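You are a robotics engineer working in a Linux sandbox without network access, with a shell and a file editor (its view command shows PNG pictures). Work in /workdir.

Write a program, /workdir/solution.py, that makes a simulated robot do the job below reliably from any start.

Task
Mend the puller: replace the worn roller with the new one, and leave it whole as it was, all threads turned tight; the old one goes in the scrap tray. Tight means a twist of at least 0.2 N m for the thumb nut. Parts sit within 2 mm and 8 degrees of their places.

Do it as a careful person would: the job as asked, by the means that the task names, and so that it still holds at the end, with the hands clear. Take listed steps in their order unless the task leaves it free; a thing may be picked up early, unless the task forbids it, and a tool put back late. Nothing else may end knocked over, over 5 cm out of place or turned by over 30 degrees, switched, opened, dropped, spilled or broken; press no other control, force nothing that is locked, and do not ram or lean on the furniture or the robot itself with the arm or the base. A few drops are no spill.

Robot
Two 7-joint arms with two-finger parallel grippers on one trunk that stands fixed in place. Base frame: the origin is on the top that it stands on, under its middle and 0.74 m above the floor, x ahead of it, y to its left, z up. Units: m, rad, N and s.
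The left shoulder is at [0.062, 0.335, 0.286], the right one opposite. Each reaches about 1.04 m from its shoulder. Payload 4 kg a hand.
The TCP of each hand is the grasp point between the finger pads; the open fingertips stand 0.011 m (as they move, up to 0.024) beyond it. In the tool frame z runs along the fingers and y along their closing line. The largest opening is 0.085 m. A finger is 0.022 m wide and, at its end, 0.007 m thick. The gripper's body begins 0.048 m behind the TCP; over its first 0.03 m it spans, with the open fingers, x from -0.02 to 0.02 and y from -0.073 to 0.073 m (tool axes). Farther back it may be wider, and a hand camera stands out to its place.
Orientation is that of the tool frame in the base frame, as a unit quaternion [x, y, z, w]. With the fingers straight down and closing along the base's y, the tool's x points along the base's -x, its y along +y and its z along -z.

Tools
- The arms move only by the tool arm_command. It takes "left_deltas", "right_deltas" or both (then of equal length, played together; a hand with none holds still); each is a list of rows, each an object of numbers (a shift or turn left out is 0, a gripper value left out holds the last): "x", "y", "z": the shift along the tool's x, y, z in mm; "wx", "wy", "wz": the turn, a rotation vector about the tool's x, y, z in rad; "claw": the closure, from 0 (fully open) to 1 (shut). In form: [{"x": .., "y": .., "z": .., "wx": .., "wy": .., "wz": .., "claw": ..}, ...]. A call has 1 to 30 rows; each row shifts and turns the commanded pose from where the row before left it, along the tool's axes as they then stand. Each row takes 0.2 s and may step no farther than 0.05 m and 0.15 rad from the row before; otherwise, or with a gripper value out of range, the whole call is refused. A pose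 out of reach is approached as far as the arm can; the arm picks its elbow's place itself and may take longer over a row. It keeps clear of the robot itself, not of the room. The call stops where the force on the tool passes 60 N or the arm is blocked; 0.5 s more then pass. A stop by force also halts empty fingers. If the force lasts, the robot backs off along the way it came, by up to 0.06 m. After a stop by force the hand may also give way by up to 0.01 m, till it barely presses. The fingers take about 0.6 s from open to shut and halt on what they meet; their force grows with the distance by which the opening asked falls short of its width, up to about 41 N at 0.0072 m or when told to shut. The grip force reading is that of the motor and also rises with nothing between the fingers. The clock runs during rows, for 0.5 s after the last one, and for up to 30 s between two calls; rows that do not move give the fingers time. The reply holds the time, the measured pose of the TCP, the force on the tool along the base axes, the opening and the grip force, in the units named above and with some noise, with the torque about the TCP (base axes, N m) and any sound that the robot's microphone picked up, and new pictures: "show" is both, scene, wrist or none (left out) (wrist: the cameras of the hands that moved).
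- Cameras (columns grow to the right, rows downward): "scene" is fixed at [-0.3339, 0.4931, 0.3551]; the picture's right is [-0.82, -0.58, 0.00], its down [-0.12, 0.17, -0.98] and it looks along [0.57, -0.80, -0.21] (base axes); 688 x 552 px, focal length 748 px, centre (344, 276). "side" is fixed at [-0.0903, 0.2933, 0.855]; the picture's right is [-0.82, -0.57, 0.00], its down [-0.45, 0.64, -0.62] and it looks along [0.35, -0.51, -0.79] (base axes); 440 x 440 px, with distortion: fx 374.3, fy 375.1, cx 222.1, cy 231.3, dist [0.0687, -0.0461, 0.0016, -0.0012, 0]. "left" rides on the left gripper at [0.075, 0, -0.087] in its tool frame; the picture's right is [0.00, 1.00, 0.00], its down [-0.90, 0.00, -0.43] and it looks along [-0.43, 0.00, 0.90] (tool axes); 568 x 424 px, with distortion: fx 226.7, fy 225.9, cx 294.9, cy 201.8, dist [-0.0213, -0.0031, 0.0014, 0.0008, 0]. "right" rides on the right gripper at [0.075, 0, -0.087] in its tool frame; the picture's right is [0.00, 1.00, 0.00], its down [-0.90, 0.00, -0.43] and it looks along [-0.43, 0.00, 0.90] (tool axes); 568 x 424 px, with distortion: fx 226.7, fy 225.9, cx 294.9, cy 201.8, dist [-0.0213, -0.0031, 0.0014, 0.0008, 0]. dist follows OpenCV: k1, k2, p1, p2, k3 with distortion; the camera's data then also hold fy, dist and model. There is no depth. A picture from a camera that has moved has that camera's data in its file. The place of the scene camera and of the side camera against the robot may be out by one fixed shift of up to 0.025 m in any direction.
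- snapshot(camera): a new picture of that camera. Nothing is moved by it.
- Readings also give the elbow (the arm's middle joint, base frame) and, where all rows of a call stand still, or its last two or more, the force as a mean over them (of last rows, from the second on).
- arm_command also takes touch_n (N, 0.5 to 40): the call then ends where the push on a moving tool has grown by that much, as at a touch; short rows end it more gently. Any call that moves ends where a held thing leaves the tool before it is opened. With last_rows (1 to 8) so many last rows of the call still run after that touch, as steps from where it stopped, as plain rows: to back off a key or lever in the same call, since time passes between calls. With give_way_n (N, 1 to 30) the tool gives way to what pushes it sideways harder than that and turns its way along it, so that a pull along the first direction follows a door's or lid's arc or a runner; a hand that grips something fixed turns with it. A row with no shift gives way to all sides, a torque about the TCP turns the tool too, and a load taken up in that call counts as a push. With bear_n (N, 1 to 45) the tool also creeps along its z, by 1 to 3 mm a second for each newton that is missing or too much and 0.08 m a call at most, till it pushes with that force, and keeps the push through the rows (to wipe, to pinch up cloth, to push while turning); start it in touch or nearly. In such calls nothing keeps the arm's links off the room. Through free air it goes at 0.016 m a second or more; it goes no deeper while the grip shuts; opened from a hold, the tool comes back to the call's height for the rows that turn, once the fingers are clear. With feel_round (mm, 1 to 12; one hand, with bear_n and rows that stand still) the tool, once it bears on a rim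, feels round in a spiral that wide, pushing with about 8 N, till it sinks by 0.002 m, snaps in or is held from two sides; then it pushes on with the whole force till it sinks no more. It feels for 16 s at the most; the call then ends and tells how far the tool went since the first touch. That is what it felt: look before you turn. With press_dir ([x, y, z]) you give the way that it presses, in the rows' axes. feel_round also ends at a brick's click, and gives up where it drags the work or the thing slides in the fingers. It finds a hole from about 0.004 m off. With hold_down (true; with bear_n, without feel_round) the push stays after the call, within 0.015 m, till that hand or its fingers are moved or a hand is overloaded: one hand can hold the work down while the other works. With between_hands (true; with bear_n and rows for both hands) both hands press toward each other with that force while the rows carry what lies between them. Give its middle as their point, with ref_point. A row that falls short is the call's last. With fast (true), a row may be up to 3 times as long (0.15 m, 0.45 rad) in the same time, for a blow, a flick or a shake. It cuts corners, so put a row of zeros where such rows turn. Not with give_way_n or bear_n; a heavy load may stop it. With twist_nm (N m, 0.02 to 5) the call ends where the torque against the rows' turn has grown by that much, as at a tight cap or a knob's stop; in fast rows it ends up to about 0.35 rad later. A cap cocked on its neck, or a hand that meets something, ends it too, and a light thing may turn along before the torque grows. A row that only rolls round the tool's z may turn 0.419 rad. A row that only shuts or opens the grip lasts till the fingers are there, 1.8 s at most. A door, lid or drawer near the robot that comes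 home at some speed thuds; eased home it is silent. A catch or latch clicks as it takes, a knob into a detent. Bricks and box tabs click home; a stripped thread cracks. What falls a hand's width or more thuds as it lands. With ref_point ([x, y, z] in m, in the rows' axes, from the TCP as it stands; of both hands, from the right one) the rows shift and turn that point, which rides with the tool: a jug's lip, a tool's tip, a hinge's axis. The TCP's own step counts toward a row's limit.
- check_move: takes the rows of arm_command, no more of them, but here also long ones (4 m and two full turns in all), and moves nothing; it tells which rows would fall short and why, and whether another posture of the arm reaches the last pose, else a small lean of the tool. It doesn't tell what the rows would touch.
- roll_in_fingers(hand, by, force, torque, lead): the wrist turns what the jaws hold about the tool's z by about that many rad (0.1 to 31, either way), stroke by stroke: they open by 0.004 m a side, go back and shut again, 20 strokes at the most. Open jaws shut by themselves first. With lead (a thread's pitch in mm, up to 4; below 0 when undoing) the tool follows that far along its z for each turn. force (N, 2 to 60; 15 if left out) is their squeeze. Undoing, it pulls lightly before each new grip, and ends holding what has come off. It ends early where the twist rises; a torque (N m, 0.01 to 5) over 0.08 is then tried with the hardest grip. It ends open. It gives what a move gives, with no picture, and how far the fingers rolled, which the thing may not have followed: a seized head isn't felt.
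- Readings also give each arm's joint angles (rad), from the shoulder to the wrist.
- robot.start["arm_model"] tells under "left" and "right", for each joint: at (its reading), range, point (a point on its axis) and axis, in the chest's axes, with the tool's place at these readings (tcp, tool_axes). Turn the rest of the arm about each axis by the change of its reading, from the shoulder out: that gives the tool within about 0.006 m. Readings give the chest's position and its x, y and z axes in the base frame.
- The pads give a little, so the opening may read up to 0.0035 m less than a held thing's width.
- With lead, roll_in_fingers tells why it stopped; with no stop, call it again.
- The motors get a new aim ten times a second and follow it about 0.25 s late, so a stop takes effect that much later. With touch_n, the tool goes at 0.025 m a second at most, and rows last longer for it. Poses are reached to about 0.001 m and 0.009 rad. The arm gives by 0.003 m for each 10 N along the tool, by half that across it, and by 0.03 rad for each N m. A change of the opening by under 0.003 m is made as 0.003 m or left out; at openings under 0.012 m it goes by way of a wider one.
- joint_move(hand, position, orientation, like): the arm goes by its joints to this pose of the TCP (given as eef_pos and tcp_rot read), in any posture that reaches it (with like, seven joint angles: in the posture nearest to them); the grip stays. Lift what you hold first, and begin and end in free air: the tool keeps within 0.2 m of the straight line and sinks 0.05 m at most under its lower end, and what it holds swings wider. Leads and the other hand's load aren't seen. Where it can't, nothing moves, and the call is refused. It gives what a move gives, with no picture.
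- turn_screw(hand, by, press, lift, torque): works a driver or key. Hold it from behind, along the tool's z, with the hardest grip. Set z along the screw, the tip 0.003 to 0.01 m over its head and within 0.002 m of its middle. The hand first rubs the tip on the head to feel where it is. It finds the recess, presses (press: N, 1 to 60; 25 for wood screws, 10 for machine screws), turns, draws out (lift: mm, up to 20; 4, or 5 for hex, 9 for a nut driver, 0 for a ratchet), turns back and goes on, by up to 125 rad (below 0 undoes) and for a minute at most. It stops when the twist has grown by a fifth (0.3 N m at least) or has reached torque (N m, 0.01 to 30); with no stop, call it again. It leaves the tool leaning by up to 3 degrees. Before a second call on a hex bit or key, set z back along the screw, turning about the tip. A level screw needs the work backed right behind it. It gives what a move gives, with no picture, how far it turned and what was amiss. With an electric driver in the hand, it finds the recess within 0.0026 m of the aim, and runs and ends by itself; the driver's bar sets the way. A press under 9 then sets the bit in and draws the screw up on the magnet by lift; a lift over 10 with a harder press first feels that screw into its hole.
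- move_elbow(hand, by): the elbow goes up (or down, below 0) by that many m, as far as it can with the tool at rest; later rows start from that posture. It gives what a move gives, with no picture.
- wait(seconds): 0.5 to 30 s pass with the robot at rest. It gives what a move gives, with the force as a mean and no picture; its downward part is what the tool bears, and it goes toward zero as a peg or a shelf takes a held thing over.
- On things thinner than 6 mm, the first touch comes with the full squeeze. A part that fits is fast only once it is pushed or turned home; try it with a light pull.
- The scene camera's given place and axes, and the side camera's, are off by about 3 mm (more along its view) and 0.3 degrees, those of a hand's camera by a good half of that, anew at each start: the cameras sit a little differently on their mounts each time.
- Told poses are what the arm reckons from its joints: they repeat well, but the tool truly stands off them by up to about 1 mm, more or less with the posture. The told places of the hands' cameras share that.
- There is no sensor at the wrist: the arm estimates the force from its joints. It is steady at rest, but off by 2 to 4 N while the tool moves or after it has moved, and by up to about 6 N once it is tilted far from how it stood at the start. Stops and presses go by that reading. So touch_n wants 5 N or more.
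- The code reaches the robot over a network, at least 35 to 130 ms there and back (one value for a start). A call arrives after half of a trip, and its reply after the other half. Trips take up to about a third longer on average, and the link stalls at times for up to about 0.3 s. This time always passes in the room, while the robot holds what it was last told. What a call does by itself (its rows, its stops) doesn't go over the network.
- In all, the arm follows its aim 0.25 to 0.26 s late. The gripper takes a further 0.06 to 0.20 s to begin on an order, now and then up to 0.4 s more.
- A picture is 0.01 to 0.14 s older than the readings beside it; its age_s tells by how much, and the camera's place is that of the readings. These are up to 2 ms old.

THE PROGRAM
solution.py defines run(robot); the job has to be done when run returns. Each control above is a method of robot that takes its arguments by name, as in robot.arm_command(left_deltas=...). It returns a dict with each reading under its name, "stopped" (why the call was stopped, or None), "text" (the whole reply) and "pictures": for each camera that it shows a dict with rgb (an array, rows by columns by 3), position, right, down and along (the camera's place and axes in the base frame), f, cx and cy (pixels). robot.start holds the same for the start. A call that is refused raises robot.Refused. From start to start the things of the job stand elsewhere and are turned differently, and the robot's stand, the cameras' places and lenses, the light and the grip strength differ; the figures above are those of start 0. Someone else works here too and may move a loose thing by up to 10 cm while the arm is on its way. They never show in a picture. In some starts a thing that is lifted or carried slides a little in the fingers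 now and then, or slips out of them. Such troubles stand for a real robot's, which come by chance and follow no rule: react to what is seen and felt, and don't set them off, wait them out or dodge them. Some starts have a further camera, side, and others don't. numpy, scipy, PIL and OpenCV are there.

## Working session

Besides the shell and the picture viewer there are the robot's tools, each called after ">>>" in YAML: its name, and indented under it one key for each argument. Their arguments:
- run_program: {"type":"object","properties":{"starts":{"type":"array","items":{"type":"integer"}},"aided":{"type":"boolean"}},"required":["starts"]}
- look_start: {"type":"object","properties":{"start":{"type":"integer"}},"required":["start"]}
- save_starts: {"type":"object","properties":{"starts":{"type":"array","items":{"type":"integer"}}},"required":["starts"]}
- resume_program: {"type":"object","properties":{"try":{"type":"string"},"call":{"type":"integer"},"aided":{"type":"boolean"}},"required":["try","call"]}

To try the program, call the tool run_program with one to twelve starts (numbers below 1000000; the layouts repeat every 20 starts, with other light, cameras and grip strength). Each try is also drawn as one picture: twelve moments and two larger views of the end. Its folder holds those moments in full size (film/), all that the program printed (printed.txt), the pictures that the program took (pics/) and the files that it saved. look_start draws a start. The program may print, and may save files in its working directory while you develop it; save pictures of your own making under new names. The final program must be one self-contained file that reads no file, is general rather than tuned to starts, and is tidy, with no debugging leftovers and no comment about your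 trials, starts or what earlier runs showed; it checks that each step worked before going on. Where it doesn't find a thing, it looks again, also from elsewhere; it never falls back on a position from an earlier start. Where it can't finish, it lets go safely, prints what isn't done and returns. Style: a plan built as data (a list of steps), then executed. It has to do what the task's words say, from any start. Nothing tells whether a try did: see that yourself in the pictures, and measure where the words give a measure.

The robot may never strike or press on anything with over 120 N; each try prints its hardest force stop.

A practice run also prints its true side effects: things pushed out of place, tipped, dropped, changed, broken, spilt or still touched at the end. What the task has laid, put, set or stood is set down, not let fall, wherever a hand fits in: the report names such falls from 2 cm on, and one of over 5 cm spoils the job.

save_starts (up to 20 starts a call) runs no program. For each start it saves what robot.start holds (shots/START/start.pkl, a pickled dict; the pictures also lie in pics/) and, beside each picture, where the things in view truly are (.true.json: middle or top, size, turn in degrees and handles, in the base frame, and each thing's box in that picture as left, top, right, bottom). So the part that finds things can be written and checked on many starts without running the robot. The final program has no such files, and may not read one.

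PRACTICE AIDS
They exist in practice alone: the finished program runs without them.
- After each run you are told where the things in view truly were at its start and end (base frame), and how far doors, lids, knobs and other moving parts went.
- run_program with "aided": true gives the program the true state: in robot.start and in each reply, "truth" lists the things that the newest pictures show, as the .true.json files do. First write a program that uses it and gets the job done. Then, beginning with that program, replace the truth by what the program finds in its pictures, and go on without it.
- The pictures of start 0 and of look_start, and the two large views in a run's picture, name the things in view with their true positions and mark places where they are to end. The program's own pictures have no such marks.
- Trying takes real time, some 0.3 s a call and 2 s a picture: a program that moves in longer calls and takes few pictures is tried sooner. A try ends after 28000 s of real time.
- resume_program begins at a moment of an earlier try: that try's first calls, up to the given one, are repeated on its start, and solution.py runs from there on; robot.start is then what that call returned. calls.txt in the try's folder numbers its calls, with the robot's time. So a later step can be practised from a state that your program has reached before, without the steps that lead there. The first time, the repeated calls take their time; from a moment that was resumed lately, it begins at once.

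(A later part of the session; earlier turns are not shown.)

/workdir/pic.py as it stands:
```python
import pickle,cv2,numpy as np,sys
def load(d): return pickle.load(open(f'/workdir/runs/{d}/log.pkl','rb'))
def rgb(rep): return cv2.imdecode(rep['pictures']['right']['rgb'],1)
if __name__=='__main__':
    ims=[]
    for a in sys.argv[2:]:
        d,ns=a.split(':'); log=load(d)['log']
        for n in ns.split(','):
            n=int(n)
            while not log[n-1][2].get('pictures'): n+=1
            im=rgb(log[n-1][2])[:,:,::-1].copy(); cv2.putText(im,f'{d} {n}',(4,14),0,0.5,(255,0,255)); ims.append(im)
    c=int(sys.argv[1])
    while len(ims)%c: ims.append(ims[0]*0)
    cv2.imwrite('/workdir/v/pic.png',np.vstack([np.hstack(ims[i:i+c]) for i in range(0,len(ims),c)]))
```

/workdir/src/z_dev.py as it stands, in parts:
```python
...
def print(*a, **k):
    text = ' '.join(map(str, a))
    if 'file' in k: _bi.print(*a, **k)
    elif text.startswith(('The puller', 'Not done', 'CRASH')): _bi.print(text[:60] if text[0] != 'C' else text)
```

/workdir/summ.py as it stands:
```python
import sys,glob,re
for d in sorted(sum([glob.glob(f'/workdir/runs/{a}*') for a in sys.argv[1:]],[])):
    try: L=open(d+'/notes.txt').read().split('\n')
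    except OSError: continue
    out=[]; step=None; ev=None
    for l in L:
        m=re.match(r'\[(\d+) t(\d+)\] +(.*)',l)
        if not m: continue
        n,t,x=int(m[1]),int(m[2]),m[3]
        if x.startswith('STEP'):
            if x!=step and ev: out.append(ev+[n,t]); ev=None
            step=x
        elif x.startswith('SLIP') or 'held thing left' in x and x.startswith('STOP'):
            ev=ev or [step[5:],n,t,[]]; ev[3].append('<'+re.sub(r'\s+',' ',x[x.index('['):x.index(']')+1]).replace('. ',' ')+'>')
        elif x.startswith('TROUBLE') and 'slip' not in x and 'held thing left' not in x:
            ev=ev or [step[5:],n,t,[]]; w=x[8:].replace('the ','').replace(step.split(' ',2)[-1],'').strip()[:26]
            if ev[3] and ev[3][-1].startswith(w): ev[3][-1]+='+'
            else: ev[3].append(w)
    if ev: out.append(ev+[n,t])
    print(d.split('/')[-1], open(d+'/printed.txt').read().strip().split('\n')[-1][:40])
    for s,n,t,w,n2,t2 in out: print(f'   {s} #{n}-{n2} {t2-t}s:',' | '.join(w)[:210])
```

>>> run_program:
  starts: [211,212,213,215,217,202,209,200,216,220,231,235]
  aided: true

```text
start 211: the program ran to its end; ended at 908 s after 519 calls; force stops 0; side effects: none; picture: runs/022_start211/film.png
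truly, at the start (base frame, m): roller middle [0.144, -0.2, 0.015], turned 17.0 degrees; knurled wheel middle [0.14, 0.058, 0.029], turned -90.0 degrees; bearing plate middle [0.14, 0.075, 0.049], turned -90.0 degrees; large gear middle [0.14, 0.09, 0.058], turned -90.0 degrees; small gear middle [0.14, 0.058, 0.058], turned -90.0 degrees; gear cover middle [0.14, 0.075, 0.071], turned -90.0 degrees; spacer middle [0.14, 0.015, 0.06], turned -90.0 degrees; thumb nut middle [0.14, 0.135, 0.082], turned -90.0 degrees; thumb nut middle [0.14, 0.015, 0.082], turned -90.0 degrees; worn roller middle [0.14, 0.09, 0.029], turned -90.0 degrees; scrap top [0.27, -0.24, 0.004], turned -90.0 degrees; elastic puller leaflet middle [0.432, -0.099, 0.133], turned -89.0 degrees; scrap tray middle [0.27, -0.24, 0.014], turned -90.0 degrees
truly, at the end (base frame, m): roller middle [0.14, 0.09, 0.029], turned 17.0 degrees; knurled wheel middle [0.14, 0.058, 0.029], turned -90.0 degrees; bearing plate middle [0.14, 0.075, 0.049], turned -90.0 degrees; large gear middle [0.14, 0.09, 0.058], turned -90.0 degrees; small gear middle [0.14, 0.058, 0.058], turned -84.0 degrees; gear cover middle [0.14, 0.075, 0.071], turned -91.0 degrees; spacer middle [0.14, 0.015, 0.06], turned -90.0 degrees; thumb nut middle [0.14, 0.135, 0.082], turned 31.0 degrees; thumb nut middle [0.14, 0.015, 0.082], turned 30.0 degrees; worn roller middle [0.269, -0.24, 0.019], turned -30.0 degrees; scrap top [0.27, -0.24, 0.004], turned -90.0 degrees; elastic puller leaflet middle [0.432, -0.099, 0.133], turned -89.0 degrees; tension unit leaflet middle [0.429, 0.535, 0.133], turned -90.0 degrees; scrap tray middle [0.27, -0.24, 0.014], turned -90.0 degrees
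The puller is mended and the worn roller is in the scrap tra

start 212: the program ran to its end; ended at 906 s after 538 calls; force stops 0; side effects: none; picture: runs/022_start212/film.png
truly, at the start (base frame, m): roller middle [0.159, 0.171, 0.015], turned 56.0 degrees; knurled wheel middle [0.24, 0.058, 0.029], turned -90.0 degrees; bearing plate middle [0.24, 0.075, 0.049], turned -90.0 degrees; large gear middle [0.24, 0.09, 0.058], turned -90.0 degrees; gear cover middle [0.24, 0.075, 0.071], turned -90.0 degrees; spacer middle [0.24, 0.135, 0.06], turned -90.0 degrees; thumb nut middle [0.24, 0.135, 0.082], turned -90.0 degrees; thumb nut middle [0.24, 0.015, 0.082], turned -90.0 degrees; worn roller middle [0.24, 0.09, 0.029], turned -90.0 degrees; scrap top [0.37, -0.24, 0.004], turned -90.0 degrees; elastic puller leaflet middle [0.532, -0.063, 0.133], turned -90.0 degrees; tension unit leaflet middle [0.529, 0.535, 0.133], turned -90.0 degrees; scrap tray middle [0.37, -0.24, 0.014], turned -90.0 degrees
truly, at the end (base frame, m): roller middle [0.24, 0.09, 0.029], turned 55.0 degrees; knurled wheel middle [0.24, 0.058, 0.029], turned -90.0 degrees; bearing plate middle [0.24, 0.076, 0.049], turned -90.0 degrees; large gear middle [0.24, 0.09, 0.058], turned -75.0 degrees; gear cover middle [0.239, 0.075, 0.071], turned -90.0 degrees; spacer middle [0.24, 0.135, 0.06], turned -120.0 degrees; thumb nut middle [0.24, 0.135, 0.082], turned 19.0 degrees; thumb nut middle [0.24, 0.015, 0.082], turned 35.0 degrees; worn roller middle [0.368, -0.241, 0.019], turned 134.0 degrees; scrap top [0.37, -0.24, 0.004], turned -90.0 degrees; tension unit leaflet middle [0.529, 0.535, 0.133], turned -90.0 degrees; elastic puller leaflet middle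 [0.532, -0.063, 0.133], turned -90.0 degrees; scrap tray middle [0.37, -0.24, 0.014], turned -90.0 degrees
The puller is mended and the worn roller is in the scrap tra

start 213: the program ran to its end; ended at 943 s after 557 calls; force stops 0; side effects: none; picture: runs/022_start213/film.png
truly, at the start (base frame, m): roller middle [0.334, -0.053, 0.015], turned -140.0 degrees; knurled wheel middle [0.24, 0.058, 0.029], turned -90.0 degrees; bearing plate middle [0.24, 0.075, 0.049], turned -90.0 degrees; large gear middle [0.24, 0.09, 0.058], turned -90.0 degrees; small gear middle [0.24, 0.058, 0.058], turned -90.0 degrees; gear cover middle [0.24, 0.075, 0.071], turned -90.0 degrees; spacer middle [0.24, 0.135, 0.06], turned -90.0 degrees; spacer middle [0.24, 0.015, 0.06], turned -90.0 degrees; thumb nut middle [0.24, 0.135, 0.082], turned -90.0 degrees; thumb nut middle [0.24, 0.015, 0.082], turned -90.0 degrees; worn roller middle [0.24, 0.09, 0.029], turned -90.0 degrees; scrap top [0.354, -0.209, 0.004], turned -171.0 degrees; elastic puller leaflet middle [0.529, -0.065, 0.133], turned -90.0 degrees; scrap tray middle [0.354, -0.209, 0.014], turned -171.0 degrees; tension unit leaflet middle [0.529, 0.535, 0.133], turned -90.0 degrees
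truly, at the end (base frame, m): roller middle [0.24, 0.09, 0.029], turned -140.0 degrees; knurled wheel middle [0.24, 0.058, 0.029], turned -90.0 degrees; bearing plate middle [0.241, 0.075, 0.049], turned -90.0 degrees; large gear middle [0.24, 0.09, 0.058], turned -90.0 degrees; small gear middle [0.24, 0.058, 0.058], turned -89.0 degrees; gear cover middle [0.239, 0.075, 0.071], turned -90.0 degrees; spacer middle [0.24, 0.135, 0.06], turned -90.0 degrees; spacer middle [0.24, 0.015, 0.06], turned -91.0 degrees; thumb nut middle [0.24, 0.135, 0.082], turned 34.0 degrees; thumb nut middle [0.24, 0.015, 0.082], turned 20.0 degrees; worn roller middle [0.354, -0.208, 0.019], turned -89.0 degrees; scrap top [0.354, -0.209, 0.004], turned -171.0 degrees; tension unit leaflet middle [0.529, 0.535, 0.133], turned -90.0 degrees; elastic puller leaflet middle [0.529, -0.065, 0.133], turned -90.0 degrees; scrap tray middle [0.354, -0.209, 0.014], turned -171.0 degrees
The puller is mended and the worn roller is in the scrap tra

start 215: the program ran to its end; ended at 889 s after 511 calls; force stops 0; side effects: none; picture: runs/022_start215/film.png
truly, at the start (base frame, m): roller middle [0.087, -0.096, 0.015], turned 153.0 degrees; knurled wheel middle [0.14, 0.058, 0.029], turned -90.0 degrees; bearing plate middle [0.14, 0.075, 0.049], turned -90.0 degrees; large gear middle [0.14, 0.09, 0.058], turned -90.0 degrees; small gear middle [0.14, 0.058, 0.058], turned -90.0 degrees; gear cover middle [0.14, 0.075, 0.071], turned -90.0 degrees; spacer middle [0.14, 0.015, 0.06], turned -90.0 degrees; thumb nut middle [0.14, 0.135, 0.082], turned -90.0 degrees; thumb nut middle [0.14, 0.015, 0.082], turned -90.0 degrees; worn roller middle [0.14, 0.09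, 0.029], turned -90.0 degrees; scrap top [0.231, -0.178, 0.004], turned 76.0 degrees; elastic puller leaflet middle [0.402, -0.02, 0.133], turned -90.0 degrees; tension unit leaflet middle [0.429, 0.535, 0.133], turned -90.0 degrees; scrap tray middle [0.231, -0.178, 0.014], turned 76.0 degrees
truly, at the end (base frame, m): roller middle [0.14, 0.09, 0.029], turned 153.0 degrees; knurled wheel middle [0.14, 0.058, 0.029], turned -90.0 degrees; bearing plate middle [0.14, 0.076, 0.049], turned -90.0 degrees; large gear middle [0.14, 0.09, 0.058], turned -91.0 degrees; small gear middle [0.14, 0.058, 0.058], turned -74.0 degrees; gear cover middle [0.14, 0.075, 0.071], turned -90.0 degrees; spacer middle [0.14, 0.015, 0.06], turned -90.0 degrees; thumb nut middle [0.14, 0.135, 0.082], turned 33.0 degrees; thumb nut middle [0.14, 0.015, 0.082], turned 35.0 degrees; worn roller middle [0.231, -0.177, 0.019], turned -28.0 degrees; scrap top [0.231, -0.178, 0.004], turned 76.0 degrees; elastic puller leaflet middle [0.402, -0.02, 0.133], turned -90.0 degrees; tension unit leaflet middle [0.429, 0.535, 0.133], turned -90.0 degrees; scrap tray middle [0.231, -0.178, 0.014], turned 76.0 degrees
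The puller is mended and the worn roller is in the scrap tra

start 217: the program ran to its end; ended at 849 s after 495 calls; force stops 0; side effects: none; picture: runs/022_start217/film.png
truly, at the start (base frame, m): roller middle [0.321, 0.128, 0.015], turned 149.0 degrees; knurled wheel middle [0.19, 0.008, 0.029], turned -90.0 degrees; bearing plate middle [0.19, 0.025, 0.049], turned -90.0 degrees; large gear middle [0.19, 0.04, 0.058], turned -90.0 degrees; small gear middle [0.19, 0.008, 0.058], turned -90.0 degrees; gear cover middle [0.19, 0.025, 0.071], turned -90.0 degrees; spacer middle [0.19, 0.085, 0.06], turned -90.0 degrees; spacer middle [0.19, -0.035, 0.06], turned -90.0 degrees; thumb nut middle [0.19, 0.085, 0.082], turned -90.0 degrees; thumb nut middle [0.19, -0.035, 0.082], turned -90.0 degrees; worn roller middle [0.19, 0.04, 0.029], turned -90.0 degrees; scrap top [0.32, -0.29, 0.004], turned -90.0 degrees; elastic puller leaflet middle [0.479, -0.115, 0.133], turned -90.0 degrees; scrap tray middle [0.32, -0.29, 0.014], turned -90.0 degrees; tension unit leaflet middle [0.479, 0.485, 0.133], turned -90.0 degrees
truly, at the end (base frame, m): roller middle [0.19, 0.04, 0.029], turned 149.0 degrees; knurled wheel middle [0.19, 0.008, 0.029], turned -90.0 degrees; bearing plate middle [0.191, 0.025, 0.049], turned -90.0 degrees; large gear middle [0.19, 0.04, 0.058], turned -91.0 degrees; small gear middle [0.19, 0.008, 0.058], turned -90.0 degrees; gear cover middle [0.19, 0.025, 0.071], turned -90.0 degrees; spacer middle [0.19, 0.085, 0.06], turned -76.0 degrees; spacer middle [0.19, -0.035, 0.06], turned -90.0 degrees; thumb nut middle [0.19, 0.085, 0.082], turned 61.0 degrees; thumb nut middle [0.19, -0.035, 0.082],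 turned 31.0 degrees; worn roller middle [0.318, -0.29, 0.019], turned -45.0 degrees; scrap top [0.32, -0.29, 0.004], turned -90.0 degrees; tension unit leaflet middle [0.479, 0.485, 0.133], turned -90.0 degrees; elastic puller leaflet middle [0.479, -0.115, 0.133], turned -90.0 degrees; scrap tray middle [0.32, -0.29, 0.014], turned -90.0 degrees
The puller is mended and the worn roller is in the scrap tra

start 202: the program ran to its end; ended at 882 s after 531 calls; force stops 0; side effects: none; picture: runs/022_start202/film.png
truly, at the start (base frame, m): roller middle [0.186, -0.106, 0.015], turned 42.0 degrees; knurled wheel middle [0.19, 0.008, 0.029], turned -90.0 degrees; bearing plate middle [0.19, 0.025, 0.049], turned -90.0 degrees; large gear middle [0.19, 0.04, 0.058], turned -90.0 degrees; small gear middle [0.19, 0.008, 0.058], turned -90.0 degrees; gear cover middle [0.19, 0.025, 0.071], turned -90.0 degrees; spacer middle [0.19, 0.085, 0.06], turned -90.0 degrees; spacer middle [0.19, -0.035, 0.06], turned -90.0 degrees; thumb nut middle [0.19, 0.085, 0.082], turned -90.0 degrees; thumb nut middle [0.19, -0.035, 0.082], turned -90.0 degrees; worn roller middle [0.19, 0.04, 0.029], turned -90.0 degrees; scrap top [0.32, -0.29, 0.004], turned -90.0 degrees; elastic puller leaflet middle [0.479, -0.141, 0.133], turned -91.0 degrees; scrap tray middle [0.32, -0.29, 0.014], turned -90.0 degrees; tension unit leaflet middle [0.479, 0.485, 0.133], turned -90.0 degrees
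truly, at the end (base frame, m): roller middle [0.19, 0.04, 0.029], turned 43.0 degrees; knurled wheel middle [0.19, 0.008, 0.029], turned -90.0 degrees; bearing plate middle [0.19, 0.025, 0.049], turned -90.0 degrees; large gear middle [0.19, 0.04, 0.058], turned -90.0 degrees; small gear middle [0.19, 0.008, 0.058], turned -93.0 degrees; gear cover middle [0.189, 0.025, 0.071], turned -90.0 degrees; spacer middle [0.19, 0.085, 0.06], turned -90.0 degrees; spacer middle [0.19, -0.035, 0.06], turned -104.0 degrees; thumb nut middle [0.19, 0.085, 0.082], turned 32.0 degrees; thumb nut middle [0.19, -0.035, 0.082], turned 33.0 degrees; worn roller middle [0.318, -0.289, 0.019], turned -45.0 degrees; scrap top [0.32, -0.29, 0.004], turned -90.0 degrees; tension unit leaflet middle [0.479, 0.485, 0.133], turned -90.0 degrees; elastic puller leaflet middle [0.479, -0.141, 0.133], turned -91.0 degrees; scrap tray middle [0.32, -0.29, 0.014], turned -90.0 degrees
The puller is mended and the worn roller is in the scrap tra

start 209: the program ran to its end; ended at 887 s after 516 calls; force stops 0; side effects: none; picture: runs/022_start209/film.png
truly, at the start (base frame, m): roller middle [0.382, -0.073, 0.015], turned -175.0 degrees; knurled wheel middle [0.29, 0.008, 0.029], turned -90.0 degrees; bearing plate middle [0.29, 0.025, 0.049], turned -90.0 degrees; large gear middle [0.29, 0.04, 0.058], turned -90.0 degrees; gear cover middle [0.29, 0.025, 0.071], turned -90.0 degrees; spacer middle [0.29, 0.085, 0.06], turned -90.0 degrees; thumb nut middle [0.29, 0.085, 0.082], turned -90.0 degrees; thumb nut middle [0.29, -0.035, 0.082], turned -90.0 degrees; worn roller middle [0.29, 0.04, 0.029], turned -90.0 degrees; scrap top [0.42, -0.29, 0.004],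 turned -90.0 degrees; elastic puller leaflet middle [0.585, -0.035, 0.133], turned -91.0 degrees; scrap tray middle [0.42, -0.29, 0.014], turned -90.0 degrees
truly, at the end (base frame, m): roller middle [0.29, 0.04, 0.029], turned 170.0 degrees; knurled wheel middle [0.29, 0.008, 0.029], turned -90.0 degrees; bearing plate middle [0.29, 0.025, 0.049], turned -91.0 degrees; large gear middle [0.29, 0.04, 0.058], turned -75.0 degrees; gear cover middle [0.289, 0.025, 0.071], turned -90.0 degrees; spacer middle [0.29, 0.085, 0.06], turned -90.0 degrees; thumb nut middle [0.29, 0.085, 0.082], turned 32.0 degrees; thumb nut middle [0.29, -0.035, 0.082], turned 34.0 degrees; worn roller middle [0.418, -0.289, 0.019], turned -45.0 degrees; scrap top [0.42, -0.29, 0.004], turned -90.0 degrees; tension unit leaflet middle [0.579, 0.485, 0.133], turned -90.0 degrees; elastic puller leaflet middle [0.585, -0.035, 0.133], turned -91.0 degrees
The puller is mended and the worn roller is in the scrap tra

start 200: the program ran to its end; ended at 1002 s after 634 calls; force stops 0; side effects: none; picture: runs/022_start200/film.png
truly, at the start (base frame, m): roller middle [0.101, -0.23, 0.015], turned -30.0 degrees; knurled wheel middle [0.14, 0.008, 0.029], turned -90.0 degrees; bearing plate middle [0.14, 0.025, 0.049], turned -90.0 degrees; large gear middle [0.14, 0.04, 0.058], turned -90.0 degrees; small gear middle [0.14, 0.008, 0.058], turned -90.0 degrees; gear cover middle [0.14, 0.025, 0.071], turned -90.0 degrees; spacer middle [0.14, 0.085, 0.06], turned -90.0 degrees; spacer middle [0.14, -0.035, 0.06], turned -90.0 degrees; thumb nut middle [0.14, 0.085, 0.082], turned -90.0 degrees; thumb nut middle [0.14, -0.035, 0.082], turned -90.0 degrees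; worn roller middle [0.14, 0.04, 0.029], turned -90.0 degrees; scrap top [0.27, -0.29, 0.004], turned -90.0 degrees; elastic puller leaflet middle [0.429, -0.115, 0.133], turned -90.0 degrees; scrap tray middle [0.27, -0.29, 0.014], turned -90.0 degrees
truly, at the end (base frame, m): roller middle [0.14, 0.04, 0.029], turned 45.0 degrees; knurled wheel middle [0.14, 0.008, 0.029], turned -90.0 degrees; bearing plate middle [0.139, 0.025, 0.049], turned -90.0 degrees; large gear middle [0.14, 0.04, 0.058], turned -89.0 degrees; small gear middle [0.14, 0.008, 0.058], turned -75.0 degrees; gear cover middle [0.14, 0.025, 0.071], turned -91.0 degrees; spacer middle [0.14, 0.085, 0.06], turned -90.0 degrees; spacer middle [0.139, -0.035, 0.06], turned -89.0 degrees; thumb nut middle [0.14, 0.085, 0.082], turned -3.0 degrees; thumb nut middle [0.14, -0.035, 0.082], turned 32.0 degrees; worn roller middle [0.268, -0.287, 0.019], turned -45.0 degrees; scrap top [0.27, -0.29, 0.004], turned -90.0 degrees; elastic puller leaflet middle [0.441, -0.115, 0.133], turned -93.0 degrees; tension unit leaflet middle [0.429, 0.485, 0.133], turned -90.0 degrees; scrap tray middle [0.27, -0.29, 0.014], turned -90.0 degrees
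The puller is mended and the worn roller is in the scrap tra

start 216: the program ran to its end; ended at 942 s after 532 calls; force stops 0; side effects: none; picture: runs/022_start216/film.png
truly, at the start (base frame, m): roller middle [0.278, 0.037, 0.015], turned 111.0 degrees; knurled wheel middle [0.14, 0.058, 0.029], turned -90.0 degrees; bearing plate middle [0.14, 0.075, 0.049], turned -90.0 degrees; large gear middle [0.14, 0.09, 0.058], turned -90.0 degrees; gear cover middle [0.14, 0.075, 0.071], turned -90.0 degrees; spacer middle [0.14, 0.015, 0.06], turned -90.0 degrees; thumb nut middle [0.14, 0.135, 0.082], turned -90.0 degrees; thumb nut middle [0.14, 0.015, 0.082], turned -90.0 degrees; worn roller middle [0.14, 0.09, 0.029], turned -90.0 degrees; scrap top [0.184, -0.106, 0.004], turned -16.0 degrees; tension unit leaflet middle [0.429, 0.535, 0.133], turned -90.0 degrees; elastic puller leaflet middle [0.429, -0.065, 0.133], turned -90.0 degrees; scrap tray middle [0.184, -0.106, 0.014], turned -16.0 degrees
truly, at the end (base frame, m): roller middle [0.14, 0.09, 0.029], turned 37.0 degrees; knurled wheel middle [0.14, 0.058, 0.029], turned -90.0 degrees; bearing plate middle [0.14, 0.075, 0.049], turned -90.0 degrees; large gear middle [0.14, 0.09, 0.058], turned -77.0 degrees; gear cover middle [0.14, 0.075, 0.071], turned -91.0 degrees; spacer middle [0.14, 0.015, 0.06], turned -90.0 degrees; thumb nut middle [0.14, 0.135, 0.082], turned 4.0 degrees; thumb nut middle [0.14, 0.015, 0.082], turned 33.0 degrees; worn roller middle [0.185, -0.106, 0.019], turned -90.0 degrees; scrap top [0.184, -0.106, 0.004], turned -16.0 degrees; elastic puller leaflet middle [0.429, -0.065, 0.133], turned -90.0 degrees; scrap tray middle [0.184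, -0.106, 0.014], turned -16.0 degrees; tension unit leaflet middle [0.429, 0.535, 0.133], turned -90.0 degrees
The puller is mended and the worn roller is in the scrap tra

start 220: the program ran to its end; ended at 943 s after 550 calls; force stops 0; side effects: none; picture: runs/022_start220/film.png
truly, at the start (base frame, m): roller middle [0.101, -0.23, 0.015], turned -30.0 degrees; knurled wheel middle [0.14, 0.008, 0.029], turned -90.0 degrees; bearing plate middle [0.14, 0.025, 0.049], turned -90.0 degrees; large gear middle [0.14, 0.04, 0.058], turned -90.0 degrees; small gear middle [0.14, 0.008, 0.058], turned -90.0 degrees; gear cover middle [0.14, 0.025, 0.071], turned -90.0 degrees; spacer middle [0.14, 0.085, 0.06], turned -90.0 degrees; thumb nut middle [0.14, 0.085, 0.082], turned -90.0 degrees; thumb nut middle [0.14, -0.035, 0.082], turned -90.0 degrees; worn roller middle [0.14, 0.04, 0.029], turned -90.0 degrees; scrap top [0.27, -0.29, 0.004], turned -90.0 degrees; elastic puller leaflet middle [0.429, -0.115, 0.133], turned -90.0 degrees; scrap tray middle [0.27, -0.29, 0.014], turned -90.0 degrees
truly, at the end (base frame, m): roller middle [0.14, 0.04, 0.029], turned 16.0 degrees; knurled wheel middle [0.14, 0.008, 0.029], turned -90.0 degrees; bearing plate middle [0.14, 0.025, 0.049], turned -90.0 degrees; large gear middle [0.14, 0.04, 0.058], turned -90.0 degrees; small gear middle [0.14, 0.008, 0.058], turned -75.0 degrees; gear cover middle [0.139, 0.026, 0.071], turned -90.0 degrees; spacer middle [0.14, 0.085, 0.06], turned -90.0 degrees; thumb nut middle [0.14, 0.085, 0.082], turned 4.0 degrees; thumb nut middle [0.14, -0.035, 0.082], turned 35.0 degrees; worn roller middle [0.268, -0.298, 0.019], turned -90.0 degrees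; scrap top [0.27, -0.29, 0.004], turned -90.0 degrees; elastic puller leaflet middle [0.429, -0.115, 0.133], turned -90.0 degrees; tension unit leaflet middle [0.429, 0.485, 0.133], turned -90.0 degrees; scrap tray middle [0.27, -0.29, 0.014], turned -90.0 degrees
The puller is mended and the worn roller is in the scrap tra

start 231: the program ran to its end; ended at 872 s after 515 calls; force stops 0; side effects: none; picture: runs/022_start231/film.png
truly, at the start (base frame, m): roller middle [0.144, -0.2, 0.015], turned 17.0 degrees; knurled wheel middle [0.14, 0.058, 0.029], turned -90.0 degrees; bearing plate middle [0.14, 0.075, 0.049], turned -90.0 degrees; large gear middle [0.14, 0.09, 0.058], turned -90.0 degrees; small gear middle [0.14, 0.058, 0.058], turned -90.0 degrees; gear cover middle [0.14, 0.075, 0.071], turned -90.0 degrees; spacer middle [0.14, 0.015, 0.06], turned -90.0 degrees; thumb nut middle [0.14, 0.135, 0.082], turned -90.0 degrees; thumb nut middle [0.14, 0.015, 0.082], turned -90.0 degrees; worn roller middle [0.14, 0.09, 0.029], turned -90.0 degrees; scrap top [0.27, -0.24, 0.004], turned -90.0 degrees; elastic puller leaflet middle [0.432, -0.099, 0.133], turned -89.0 degrees; scrap tray middle [0.27, -0.24, 0.014], turned -90.0 degrees
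truly, at the end (base frame, m): roller middle [0.14, 0.09, 0.029], turned 17.0 degrees; knurled wheel middle [0.14, 0.058, 0.029], turned -90.0 degrees; bearing plate middle [0.14, 0.075, 0.049], turned -90.0 degrees; large gear middle [0.14, 0.09, 0.058], turned -90.0 degrees; small gear middle [0.14, 0.058, 0.058], turned -90.0 degrees; gear cover middle [0.139, 0.075, 0.071], turned -90.0 degrees; spacer middle [0.14, 0.015, 0.06], turned -90.0 degrees; thumb nut middle [0.14, 0.135, 0.082], turned 35.0 degrees; thumb nut middle [0.14, 0.015, 0.082], turned 34.0 degrees; worn roller middle [0.264, -0.238, 0.019], turned -30.0 degrees; scrap top [0.27, -0.24, 0.004], turned -90.0 degrees; elastic puller leaflet middle [0.432, -0.099, 0.133], turned -89.0 degrees; tension unit leaflet middle [0.429, 0.535, 0.133], turned -90.0 degrees; scrap tray middle [0.27, -0.24, 0.014], turned -90.0 degrees
The puller is mended and the worn roller is in the scrap tra

start 235: the program ran to its end; ended at 509 s after 265 calls; force stops 0; side effects: none; picture: runs/022_start235/film.png
truly, at the start (base frame, m): roller middle [0.087, -0.096, 0.015], turned 153.0 degrees; knurled wheel middle [0.14, 0.058, 0.029], turned -90.0 degrees; bearing plate middle [0.14, 0.075, 0.049], turned -90.0 degrees; large gear middle [0.14, 0.09, 0.058], turned -90.0 degrees; gear cover middle [0.14, 0.075, 0.071], turned -90.0 degrees; spacer middle [0.14, 0.015, 0.06], turned -90.0 degrees; thumb nut middle [0.14, 0.135, 0.082], turned -90.0 degrees; thumb nut middle [0.14, 0.015, 0.082], turned -90.0 degrees; worn roller middle [0.14, 0.09, 0.029], turned -90.0 degrees; scrap top [0.231, -0.178, 0.004], turned 76.0 degrees; elastic puller leaflet middle [0.402,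 -0.02, 0.133], turned -90.0 degrees; tension unit leaflet middle [0.429, 0.535, 0.133], turned -90.0 degrees; scrap tray middle [0.231, -0.178, 0.014], turned 76.0 degrees
truly, at the end (base frame, m): roller middle [0.07, -0.064, 0.015], turned 78.0 degrees; knurled wheel middle [0.14, 0.058, 0.029], turned -90.0 degrees; bearing plate middle [0.251, 0.251, 0.004], turned -105.0 degrees; large gear middle [0.134, 0.224, 0.005], turned 180.0 degrees; small gear middle [0.323, 0.251, 0.005], turned -45.0 degrees; gear cover middle [0.053, 0.143, 0.004], turned -90.0 degrees; spacer middle [0.18, 0.215, 0.007], turned -135.0 degrees; spacer middle [0.224, -0.046, 0.007], turned -45.0 degrees; thumb nut middle [0.125, -0.046, 0.008], turned 10.0 degrees; thumb nut middle [0.179, -0.064, 0.008], turned 55.0 degrees; worn roller middle [0.231, -0.179, 0.019], turned -90.0 degrees; scrap top [0.231, -0.178, 0.004], turned 76.0 degrees; elastic puller leaflet middle [0.402, -0.02, 0.133], turned -90.0 degrees; tension unit leaflet middle [0.429, 0.535, 0.133], turned -90.0 degrees; scrap tray middle [0.231, -0.178, 0.014], turned 76.0 degrees
Not done: put_on new roller; put_on bearing plate; put_on la
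```

```bash
cd /workdir && python3 summ.py 022 2>&1 | head -80; cat nt.sh
```

```text
022_start200 The puller is mended and the worn roller
   put_on new roller #317-357 47s: cannot be taken upright
022_start202 The puller is mended and the worn roller
   take_off small gear #148-168 26s: <[189.6 7.7 118.8]>
022_start209 The puller is mended and the worn roller
   put_on gear cover #332-365 36s: <[197.8 17.4 38.3]>
022_start211 The puller is mended and the worn roller
022_start212 The puller is mended and the worn roller
   scrap worn roller #196-206 16s: something is in way of
   put_on left spacer #300-330 35s: is not between fingers
   put_on gear cover #360-393 34s: <[152.8 45.4 129.1]>
022_start213 The puller is mended and the worn roller
   put_on bearing plate #250-293 53s: arm fell short | there is no free way for h
022_start215 The puller is mended and the worn roller
022_start216 The puller is mended and the worn roller
   put_on bearing plate #229-275 60s: is not where it was
022_start217 The puller is mended and the worn roller
022_start220 The puller is mended and the worn roller
   check_work #533-548 15s: arm fell short
022_start231 The puller is mended and the worn roller
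022_start235 Not done: put_on new roller; put_on bear
   put_on new roller #259-263 16s: there is no room for hand+++++++++++
#!/bin/bash
# nt.sh run from to
awk -F'[][ ]' -v a=$2 -v b=$3 '$2>=a && $2<=b' /workdir/runs/$1/notes.txt | grep -v "roll \|   match\|   fit" | sed 's/array(//g; s/  */ /g' | cut -c1-${4:-170}
```

```bash
cd /workdir && grep -n "" runs/022_start235/notes.txt | tail -90 | cut -c1-200
```

```text
103:[172 t369]    fit 0.94 [133.8 224.    0. ]
104:[172 t369]   locate large gear True [133.8 224.   10. ] truth [134. 224.   5.] yaw 180.0 tilt 0
105:[172 t369] STEP take_off bearing plate
106:[177 t379]   hold bearing plate [ 0.5  0.  15.8] lean 0 op 0.0441 grip 37.7
107:[179 t381]   best [250.9 250.6  23.8] [-105.    0.] of 14
108:[182 t387]   push [250.9 250.6  22.8] off [0.2 0.2 1. ] F [-1.4, -0.4, 2.5]
109:[185 t390]    match 0.75 (array([252., 251.,   8.]), -15.0)
110:[185 t390]    fit 0.95 [ 251.3  251.2 -267.6]
111:[185 t390]    fit 0.82 [ 251.3  251.2 2873.8]
112:[185 t390]   locate bearing plate True [251.3 251.2   8. ] truth [251. 251.   4.] yaw -105.0 tilt 0
113:[185 t390] STEP scrap worn roller
114:[186 t390]   best [ 230. -205.  138.] [-90.   0.] of 459
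115:[189 t396]    match 0.75 (array([ 230., -178.,   28.]), -13.6)
116:[189 t396]    fit 0.76 [ 230.9 -177.9 -244.5]
117:[189 t396]    fit 0.76 [ 230.9 -177.9 2897.1]
118:[189 t396]   locate scrap tray True [ 230.9 -177.9   28. ] truth [ 231. -178.   14.] yaw 76.0 tilt 0
119:[194 t406]   hold worn roller [-0.   0.   4.9] lean 0 op 0.036 grip 37.4
120:[196 t408]   best [ 230.9 -176.1   40.3] [-90.  -5.] of 53
121:[199 t412]    match 0.72 (array([ 230.9, -175.9,   28. ]), -14.0)
122:[199 t412]    fit 0.48 [ 231.9 -175.9 -246.2]
123:[199 t412]    fit 0.48 [ 231.9 -175.9 2895.4]
124:[199 t412]   locate scrap tray True [ 231.9 -175.9   28. ] truth [ 231. -178.   14.] yaw 76.0 tilt 0
125:[201 t416]   push [ 230.9 -176.1   39.3] off [0.4 0.3 0.8] F [-1.4, -0.4, 4.2]
126:[204 t419]    match 0.64 (array([ 231.9, -178.9,   34. ]), 0.0)
127:[204 t419]    fit 0.94 [ 231.3 -178.4    0. ]
128:[204 t419]   locate worn roller True [ 231.3 -178.4   34. ] truth [ 231. -179.   19.] yaw -90.0 tilt 0
129:[204 t419] STEP put_on new roller
130:[206 t420]   best [ 84.3 -96.8  34.6] [-105.   -5.] of 58
131:[209 t423]    match 0.84 (array([ 87., -96.,  30.]), 0.0)
132:[209 t423]    fit 0.86 [ 86.7 -95.7   0. ]
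133:[209 t423]   locate new roller True [ 86.7 -95.7  30. ] truth [ 87. -96.  15.] yaw 153.0 tilt 0
134:[210 t423]   best [ 87.  -94.5  34.6] [-105.   -5.] of 59
135:[212 t425]    match 0.78 (array([ 86.7, -95.7,  30. ]), 0.0)
136:[212 t425]    fit 0.86 [ 86.9 -95.9   0. ]
137:[212 t425]   locate new roller True [ 86.9 -95.9  30. ] truth [ 87. -96.  15.] yaw 153.0 tilt 0
138:[214 t427]    match 0.74 (array([ 86.9, -95.9,  30. ]), 0.0)
139:[214 t427]    fit 0.89 [ 86.7 -95.6   0. ]
140:[214 t427]   locate new roller True [ 86.7 -95.6  30. ] truth [ 87. -96.  15.] yaw 153.0 tilt 0
141:[216 t430]   hold new roller [-0.6 -0.   5. ] lean -5 op 0.0351 grip 37.5
142:[218 t432]   best [376.3 242.7  34.9] [-45.  -5.] of 1
143:[224 t444]   push [376.3 242.7  33.9] off [ 0.2 -0.   0.9] F [-2.1, -1.7, 0.4]
144:[227 t447]    match 0.70 (array([377., 242.,  30.]), 0.0)
145:[227 t447]    fit 0.83 [377.3 242.2   0. ]
146:[227 t447]   locate new roller True [377.3 242.2  30. ] truth [378. 242.  15.] yaw -147.0 tilt 0
147:[229 t448]   best [375.6 243.8  34.4] [-45. -10.] of 2
148:[233 t452]    match 0.70 (array([377.3, 242.2,  30. ]), 0.0)
149:[233 t452]    fit 0.92 [377.5 242.2   0. ]
150:[233 t452]   locate new roller True [377.5 242.2  30. ] truth [378. 242.  15.] yaw -147.0 tilt 0
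151:[235 t454]    match 0.68 (array([377.5, 242.2,  30. ]), 0.0)
152:[235 t454]    fit 0.69 [377.4 242.1   0. ]
153:[235 t454]   locate new roller True [377.4 242.1  30. ] truth [378. 242.  15.] yaw -147.0 tilt 0
154:[237 t457]   hold new roller [-1.3  0.   4.5] lean -10 op 0.0351 grip 37.9
155:[239 t458]   best [ 73.  -64.   34.2] [-180.  -10.] of 2
156:[245 t473]   push [ 73.  -64.   33.2] off [-0.   0.4  1.2] F [-2.4, 0.6, 5.0]
157:[248 t476]    match 0.69 (array([ 70., -64.,  30.]), 0.0)
158:[248 t476]    fit 0.92 [ 70.4 -63.7   0. ]
159:[248 t476]   locate new roller True [ 70.4 -63.7  30. ] truth [ 70. -64.  15.] yaw 78.0 tilt 0
160:[250 t477]   best [ 72.7 -64.3  34.4] [-195.  -10.] of 43
161:[254 t481]    match 0.69 (array([ 70.4, -63.7,  30. ]), 0.0)
162:[254 t481]    fit 0.81 [ 70.2 -63.8   0. ]
163:[254 t481]   locate new roller True [ 70.2 -63.8  30. ] truth [ 70. -64.  15.] yaw 78.0 tilt 0
164:[256 t482]    match 0.63 (array([ 70.2, -63.8,  30. ]), 0.0)
165:[256 t482]    fit 0.92 [ 70.3 -63.7   0. ]
166:[256 t482]   locate new roller True [ 70.3 -63.7  30. ] truth [ 70. -64.  15.] yaw 78.0 tilt 0
167:[258 t486]   hold new roller [-1.9  0.   5.3] lean -10 op 0.036 grip 37.3
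168:[259 t487] TROUBLE there is no room for the hand
169:[260 t489] STEP put_on new roller
170:[260 t489] TROUBLE there is no room for the hand
171:[260 t489] STEP put_on new roller
172:[260 t489] TROUBLE there is no room for the hand
173:[260 t489] STEP put_on new roller
174:[260 t489] TROUBLE there is no room for the hand
175:[260 t489] STEP put_on new roller
176:[260 t489] TROUBLE there is no room for the hand
177:[260 t489] STEP put_on new roller
178:[260 t489] TROUBLE there is no room for the hand
179:[260 t489] STEP put_on new roller
180:[260 t489] TROUBLE there is no room for the hand
181:[260 t489] STEP put_on new roller
182:[260 t489] TROUBLE there is no room for the hand
183:[260 t489] STEP put_on new roller
184:[260 t489] TROUBLE there is no room for the hand
185:[260 t489] STEP put_on new roller
186:[260 t489] TROUBLE there is no room for the hand
187:[260 t489] STEP put_on new roller
188:[260 t489] TROUBLE there is no room for the hand
189:[260 t489] STEP put_on new roller
190:[260 t489] TROUBLE there is no room for the hand
191:[261 t500]   push [ 72.4 -64.4  34.9] off [ 0.2 -0.1  0.2] F [-0.8, 0.3, 0.9]
192:[263 t503] STEP withdraw
```

```bash
cd /workdir && python3 mock.py 15 0 && cat drawb.py && cat off.py
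```

```text
15 ok 5s choices [646, 304, 205, 158, 348, 110, 106, 68, 17, 6] roller [[-90.0, 0.0], [-90.0, -5.0], [-105.0, -5.0], [-180.0, -5.0], [-195.0, 0.0]] zmax 0.23
0 ok 4s choices [2202, 1610, 443, 354, 834, 442, 429, 357, 258, 1093] roller [[-90.0, 0.0], [-45.0, 10.0], [-90.0, -30.0], [-45.0, -30.0], [-15.0, 0.0]] zmax 0.16
import numpy as np,cv2,main as M
def draw(b,title=''):
    im=np.zeros(b.bare.shape+(3,),np.uint8); im[b.gap>0]=(90,90,90); im[b.bare]=(200,200,200)
    d=b.beside(b.blocks(),b.points); n=len(b.robot)+len(M.PULLER_BLOCKS)
    im[d[...,:len(b.robot)].min(-1)<0]=(0,0,0); im[d[...,len(b.robot):n].min(-1)<0]=(200,100,0)
    for i,name in enumerate(b.places):
        im[d[...,n+i]<0]={'scrap tray':(0,0,220),'new roller':(0,140,255),'gear cover':(0,160,0),'bearing plate':(255,255,120)}.get(name,(200,0,200))
    im=np.ascontiguousarray(im[::-1,::-1][30:,10:-30]); cv2.putText(im,title,(4,14),0,0.5,(0,255,255)); return im
def sheet(ims,out,cols=4):
    while len(ims)%cols: ims.append(np.zeros_like(ims[0]))
    cv2.imwrite(out,np.vstack([np.hstack(ims[i:i+cols]) for i in range(0,len(ims),cols)]))
"""a Job rebuilt offline from a log: survey and puller are measured from the logged pictures"""
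import numpy as np, main as M, cv2
from pic import load, rgb
np.set_printoptions(suppress=True,precision=1,linewidth=200)
class Fake:
    class Refused(Exception): pass
    def __init__(s,L): s.start=L['start']; s.log=L['log']; s.i=0
    def __getattr__(s,name):
        def f(**k):
            r=dict(s.log[s.i][2]); s.i+=1
            r['pictures']={c:dict(p,rgb=cv2.imdecode(p['rgb'],1)) for c,p in r.get('pictures',{}).items()}; return r
        return f
def job_of(run):
    L=load(run); job=M.Job(Fake(L)); job.make_room(); job.survey(); job.measure_puller(); return job,L['log']
def view_of(job,log,n):
    r=log[n-1][2]; return M.View(dict(r['pictures']['right'],rgb=rgb(r)),np.array(r['right_eef_pos']),job.mount)
```

View /workdir/runs/022_start235/film.png

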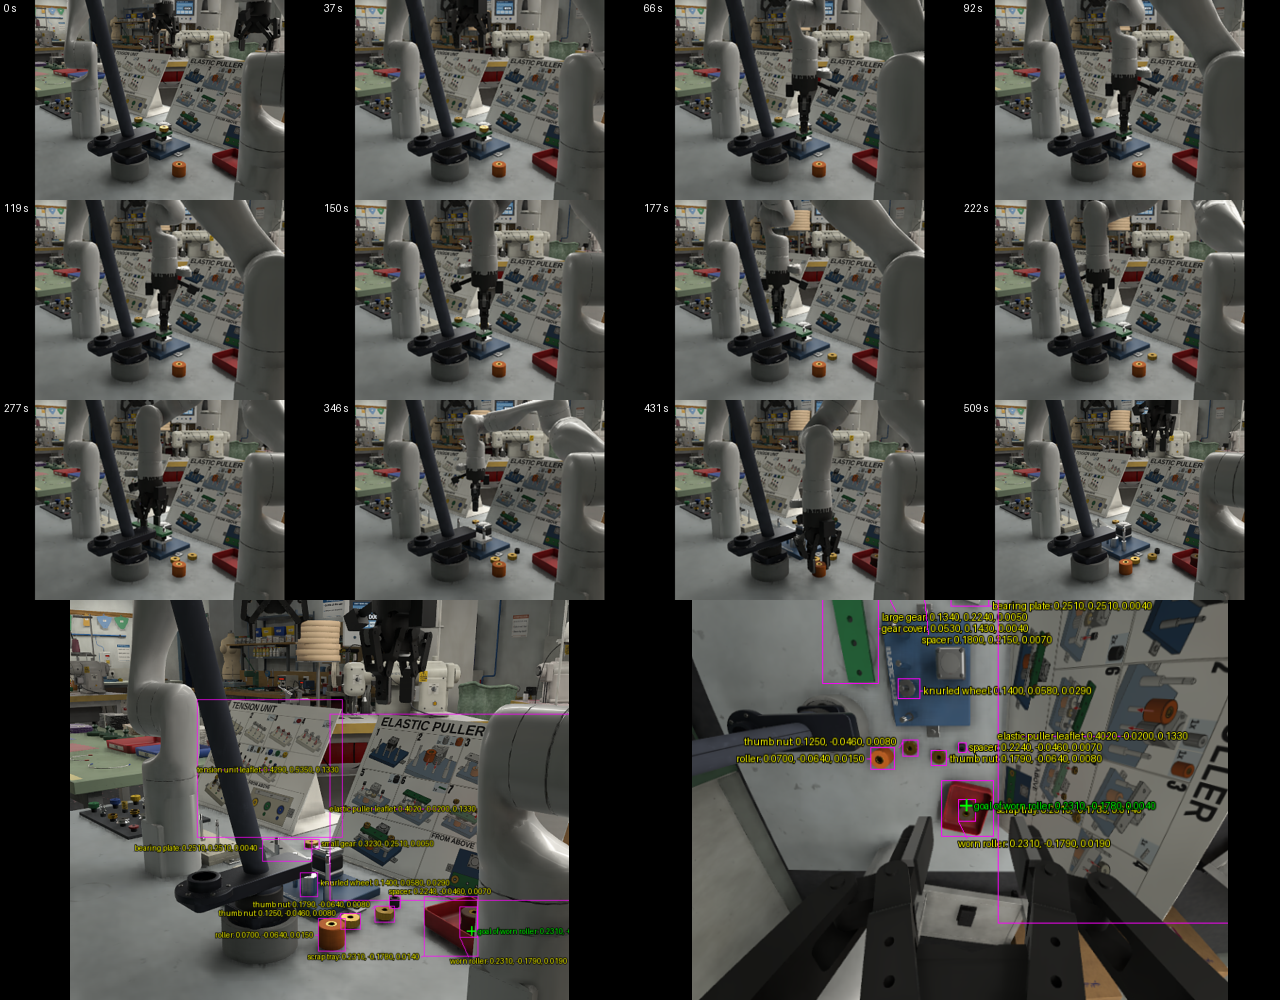

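```bash
cd /workdir && python3 mock.py 15 0 11 16 >/dev/null && python3 -c "
import cv2; im=cv2.imread('v/parked.png'); print(im.shape); cv2.imwrite('v/parked.png',cv2.resize(np.vstack([im[:,:im.shape[1]//2],im[:,im.shape[1]//2:]]) if (np:=__import__('numpy')) else 0,None,fx=1.8,fy=1.8,interpolation=0))" 2>&1 || python3 - <<'E'
import cv2,numpy as np
im=cv2.imread('/workdir/v/parked.png'); w=im.shape[1]//2
cv2.imwrite('/workdir/v/parked.png',cv2.resize(np.vstack([im[:,:w],im[:,w:]]),None,fx=1.8,fy=1.8,interpolation=0))
E
./nt.sh 022_start200 190 260 | grep -v "locate\|push" | head -50
```

```text
(237, 1240, 3)
[192 t398] hold worn roller [-0.2 -0. 4. ] lean 0 op 0.0359 grip 49.7
[194 t401] best [ 275.7 -280.7 42.2] [-75. -30.] of 7
[198 t405] best [ 272.3 -292. 40.6] [-45. 10.] of 22
[202 t409] best [ 270.1 -314.8 220. ] [-90. 0.] of 438
[205 t413] sightings scrap tray [[ 268.1, -289.8, 28. ])]
[206 t413] best [ 268.1 -314.8 138. ] [-90. 0.] of 357
[211 t422] STOP stopped in row 8 (right hand): the force on the tool changed by as much as was asked; the commanded pose now lies on the row's line, as far along as t [ 2
[214 t424] STEP put_on new roller
[216 t425] best [ 104. -223.8 31.7] [-90. -30.] of 22
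[223 t434] best [ 100.4 -223. 31.7] [-90. -30.] of 22
[229 t441] hold new roller [-5.2 0. 5.3] lean -30 op 0.0359 grip 49.7
[231 t442] best [186.2 179. 32. ] [-180. -30.] of 100
[240 t454] best [180.7 178.3 34.6] [-225. -5.] of 79
[248 t463] hold new roller [-1. 0. 4.7] lean -5 op 0.0348 grip 48.6
[250 t464] best [377. 135.4 34.6] [-90. -5.] of 328
[259 t477] best [376.5 135.2 34.6] [-90. -5.] of 45
```

View /workdir/v/parked.png

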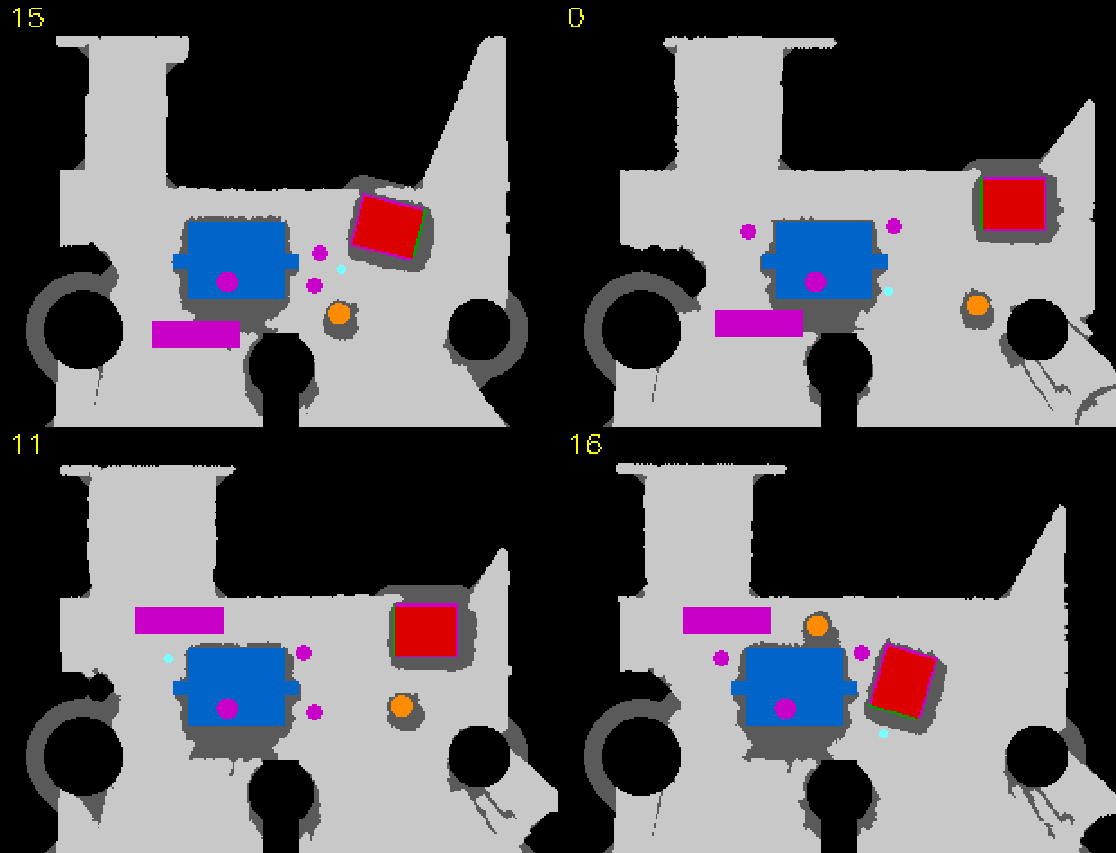

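```bash
cd /workdir && cat tr.py; python3 - <<'E'
from pic import load
import numpy as np
L=load('022_start200')['log']; last=None
for i,(n,k,r) in enumerate(L,1):
    for t in r.get('truth') or []:
        if t['name']=='elastic puller leaflet':
            c=(tuple(t['centre']),t['yaw'])
            if c!=last: print(i,r['t'],c,r['right_eef_pos']); last=c
E
./nt.sh 022_start200 260 360 | grep -v "locate\|push" | head -50
```

```text
import sys; from pic import *
np.set_printoptions(suppress=True,precision=1,linewidth=200)
d,a,b,name=sys.argv[1],int(sys.argv[2]),int(sys.argv[3]),sys.argv[4]
log=load(d)['log']
for i in range(a-1,b):
    n,k,r=log[i]
    if n=='check_move': continue
    p=np.array(r['right_eef_pos'])*1000
    ts=[t for t in r.get('truth') or [] if t['name']==name]
    ts=sorted(ts,key=lambda t:np.linalg.norm(np.array(t['centre'])*1000-p))[:1]
    print(i+1,r['t'],p,'op',r['right_opening'],'F',r['right_force'],[(np.array(t['centre'])*1000-p,t['yaw'],t['tilt']) for t in ts],'PIC' if r.get('pictures') else '', 'STOP' if r['stopped'] else '')
1 1.2 ((0.429, -0.115, 0.133), -90.0) [0.497, -0.4606, 0.2972]
334 553.7 ((0.439, -0.115, 0.133), -93.0) [0.4046, 0.1254, 0.0346]
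346 564.1 ((0.441, -0.115, 0.133), -93.0) [0.4043, 0.1245, 0.0347]
[265 t483] hold new roller [-0.8 0. 4.6] lean -5 op 0.0348 grip 49.6
[267 t484] best [377. 135.2 34.5] [-90. -5.] of 326
[274 t492] best [376.7 135.4 34.6] [-90. -5.] of 45
[280 t498] hold new roller [-0.7 0. 4.3] lean -5 op 0.0348 grip 49.9
[282 t499] best [377. 135. 34.2] [-90. -5.] of 328
[289 t506] best [376.8 135.8 34.6] [-90. -5.] of 47
[295 t512] hold new roller [-0.5 0. 4.1] lean -5 op 0.0348 grip 49.6
[297 t514] best [377. 134.9 34. ] [-90. -5.] of 333
[304 t521] best [377.2 134.8 34.6] [-90. -5.] of 45
[310 t527] hold new roller [-1.1 0. 4.8] lean -5 op 0.0348 grip 49.7
[312 t528] best [377. 135.5 34.7] [-90. -5.] of 328
[317 t534] TROUBLE the new roller cannot be taken upright
[319 t537] STEP put_on new roller
[321 t538] best [377.4 135.3 34.6] [-120. -5.] of 45
[328 t546] hold new roller [-0.3 -0. 4.7] lean -5 op 0.0348 grip 50.2
[330 t548] best [404. 125.7 34.7] [-90. -5.] of 338
[339 t558] best [404.7 124.9 34.7] [-90. 0.] of 44
[347 t566] hold new roller [0.4 0. 4.2] lean 0 op 0.0348 grip 50.0
[357 t581] STEP put_on bearing plate
[359 t582] best [ 62.4 133.9 23.2] [-89.9 0. ] of 7
```

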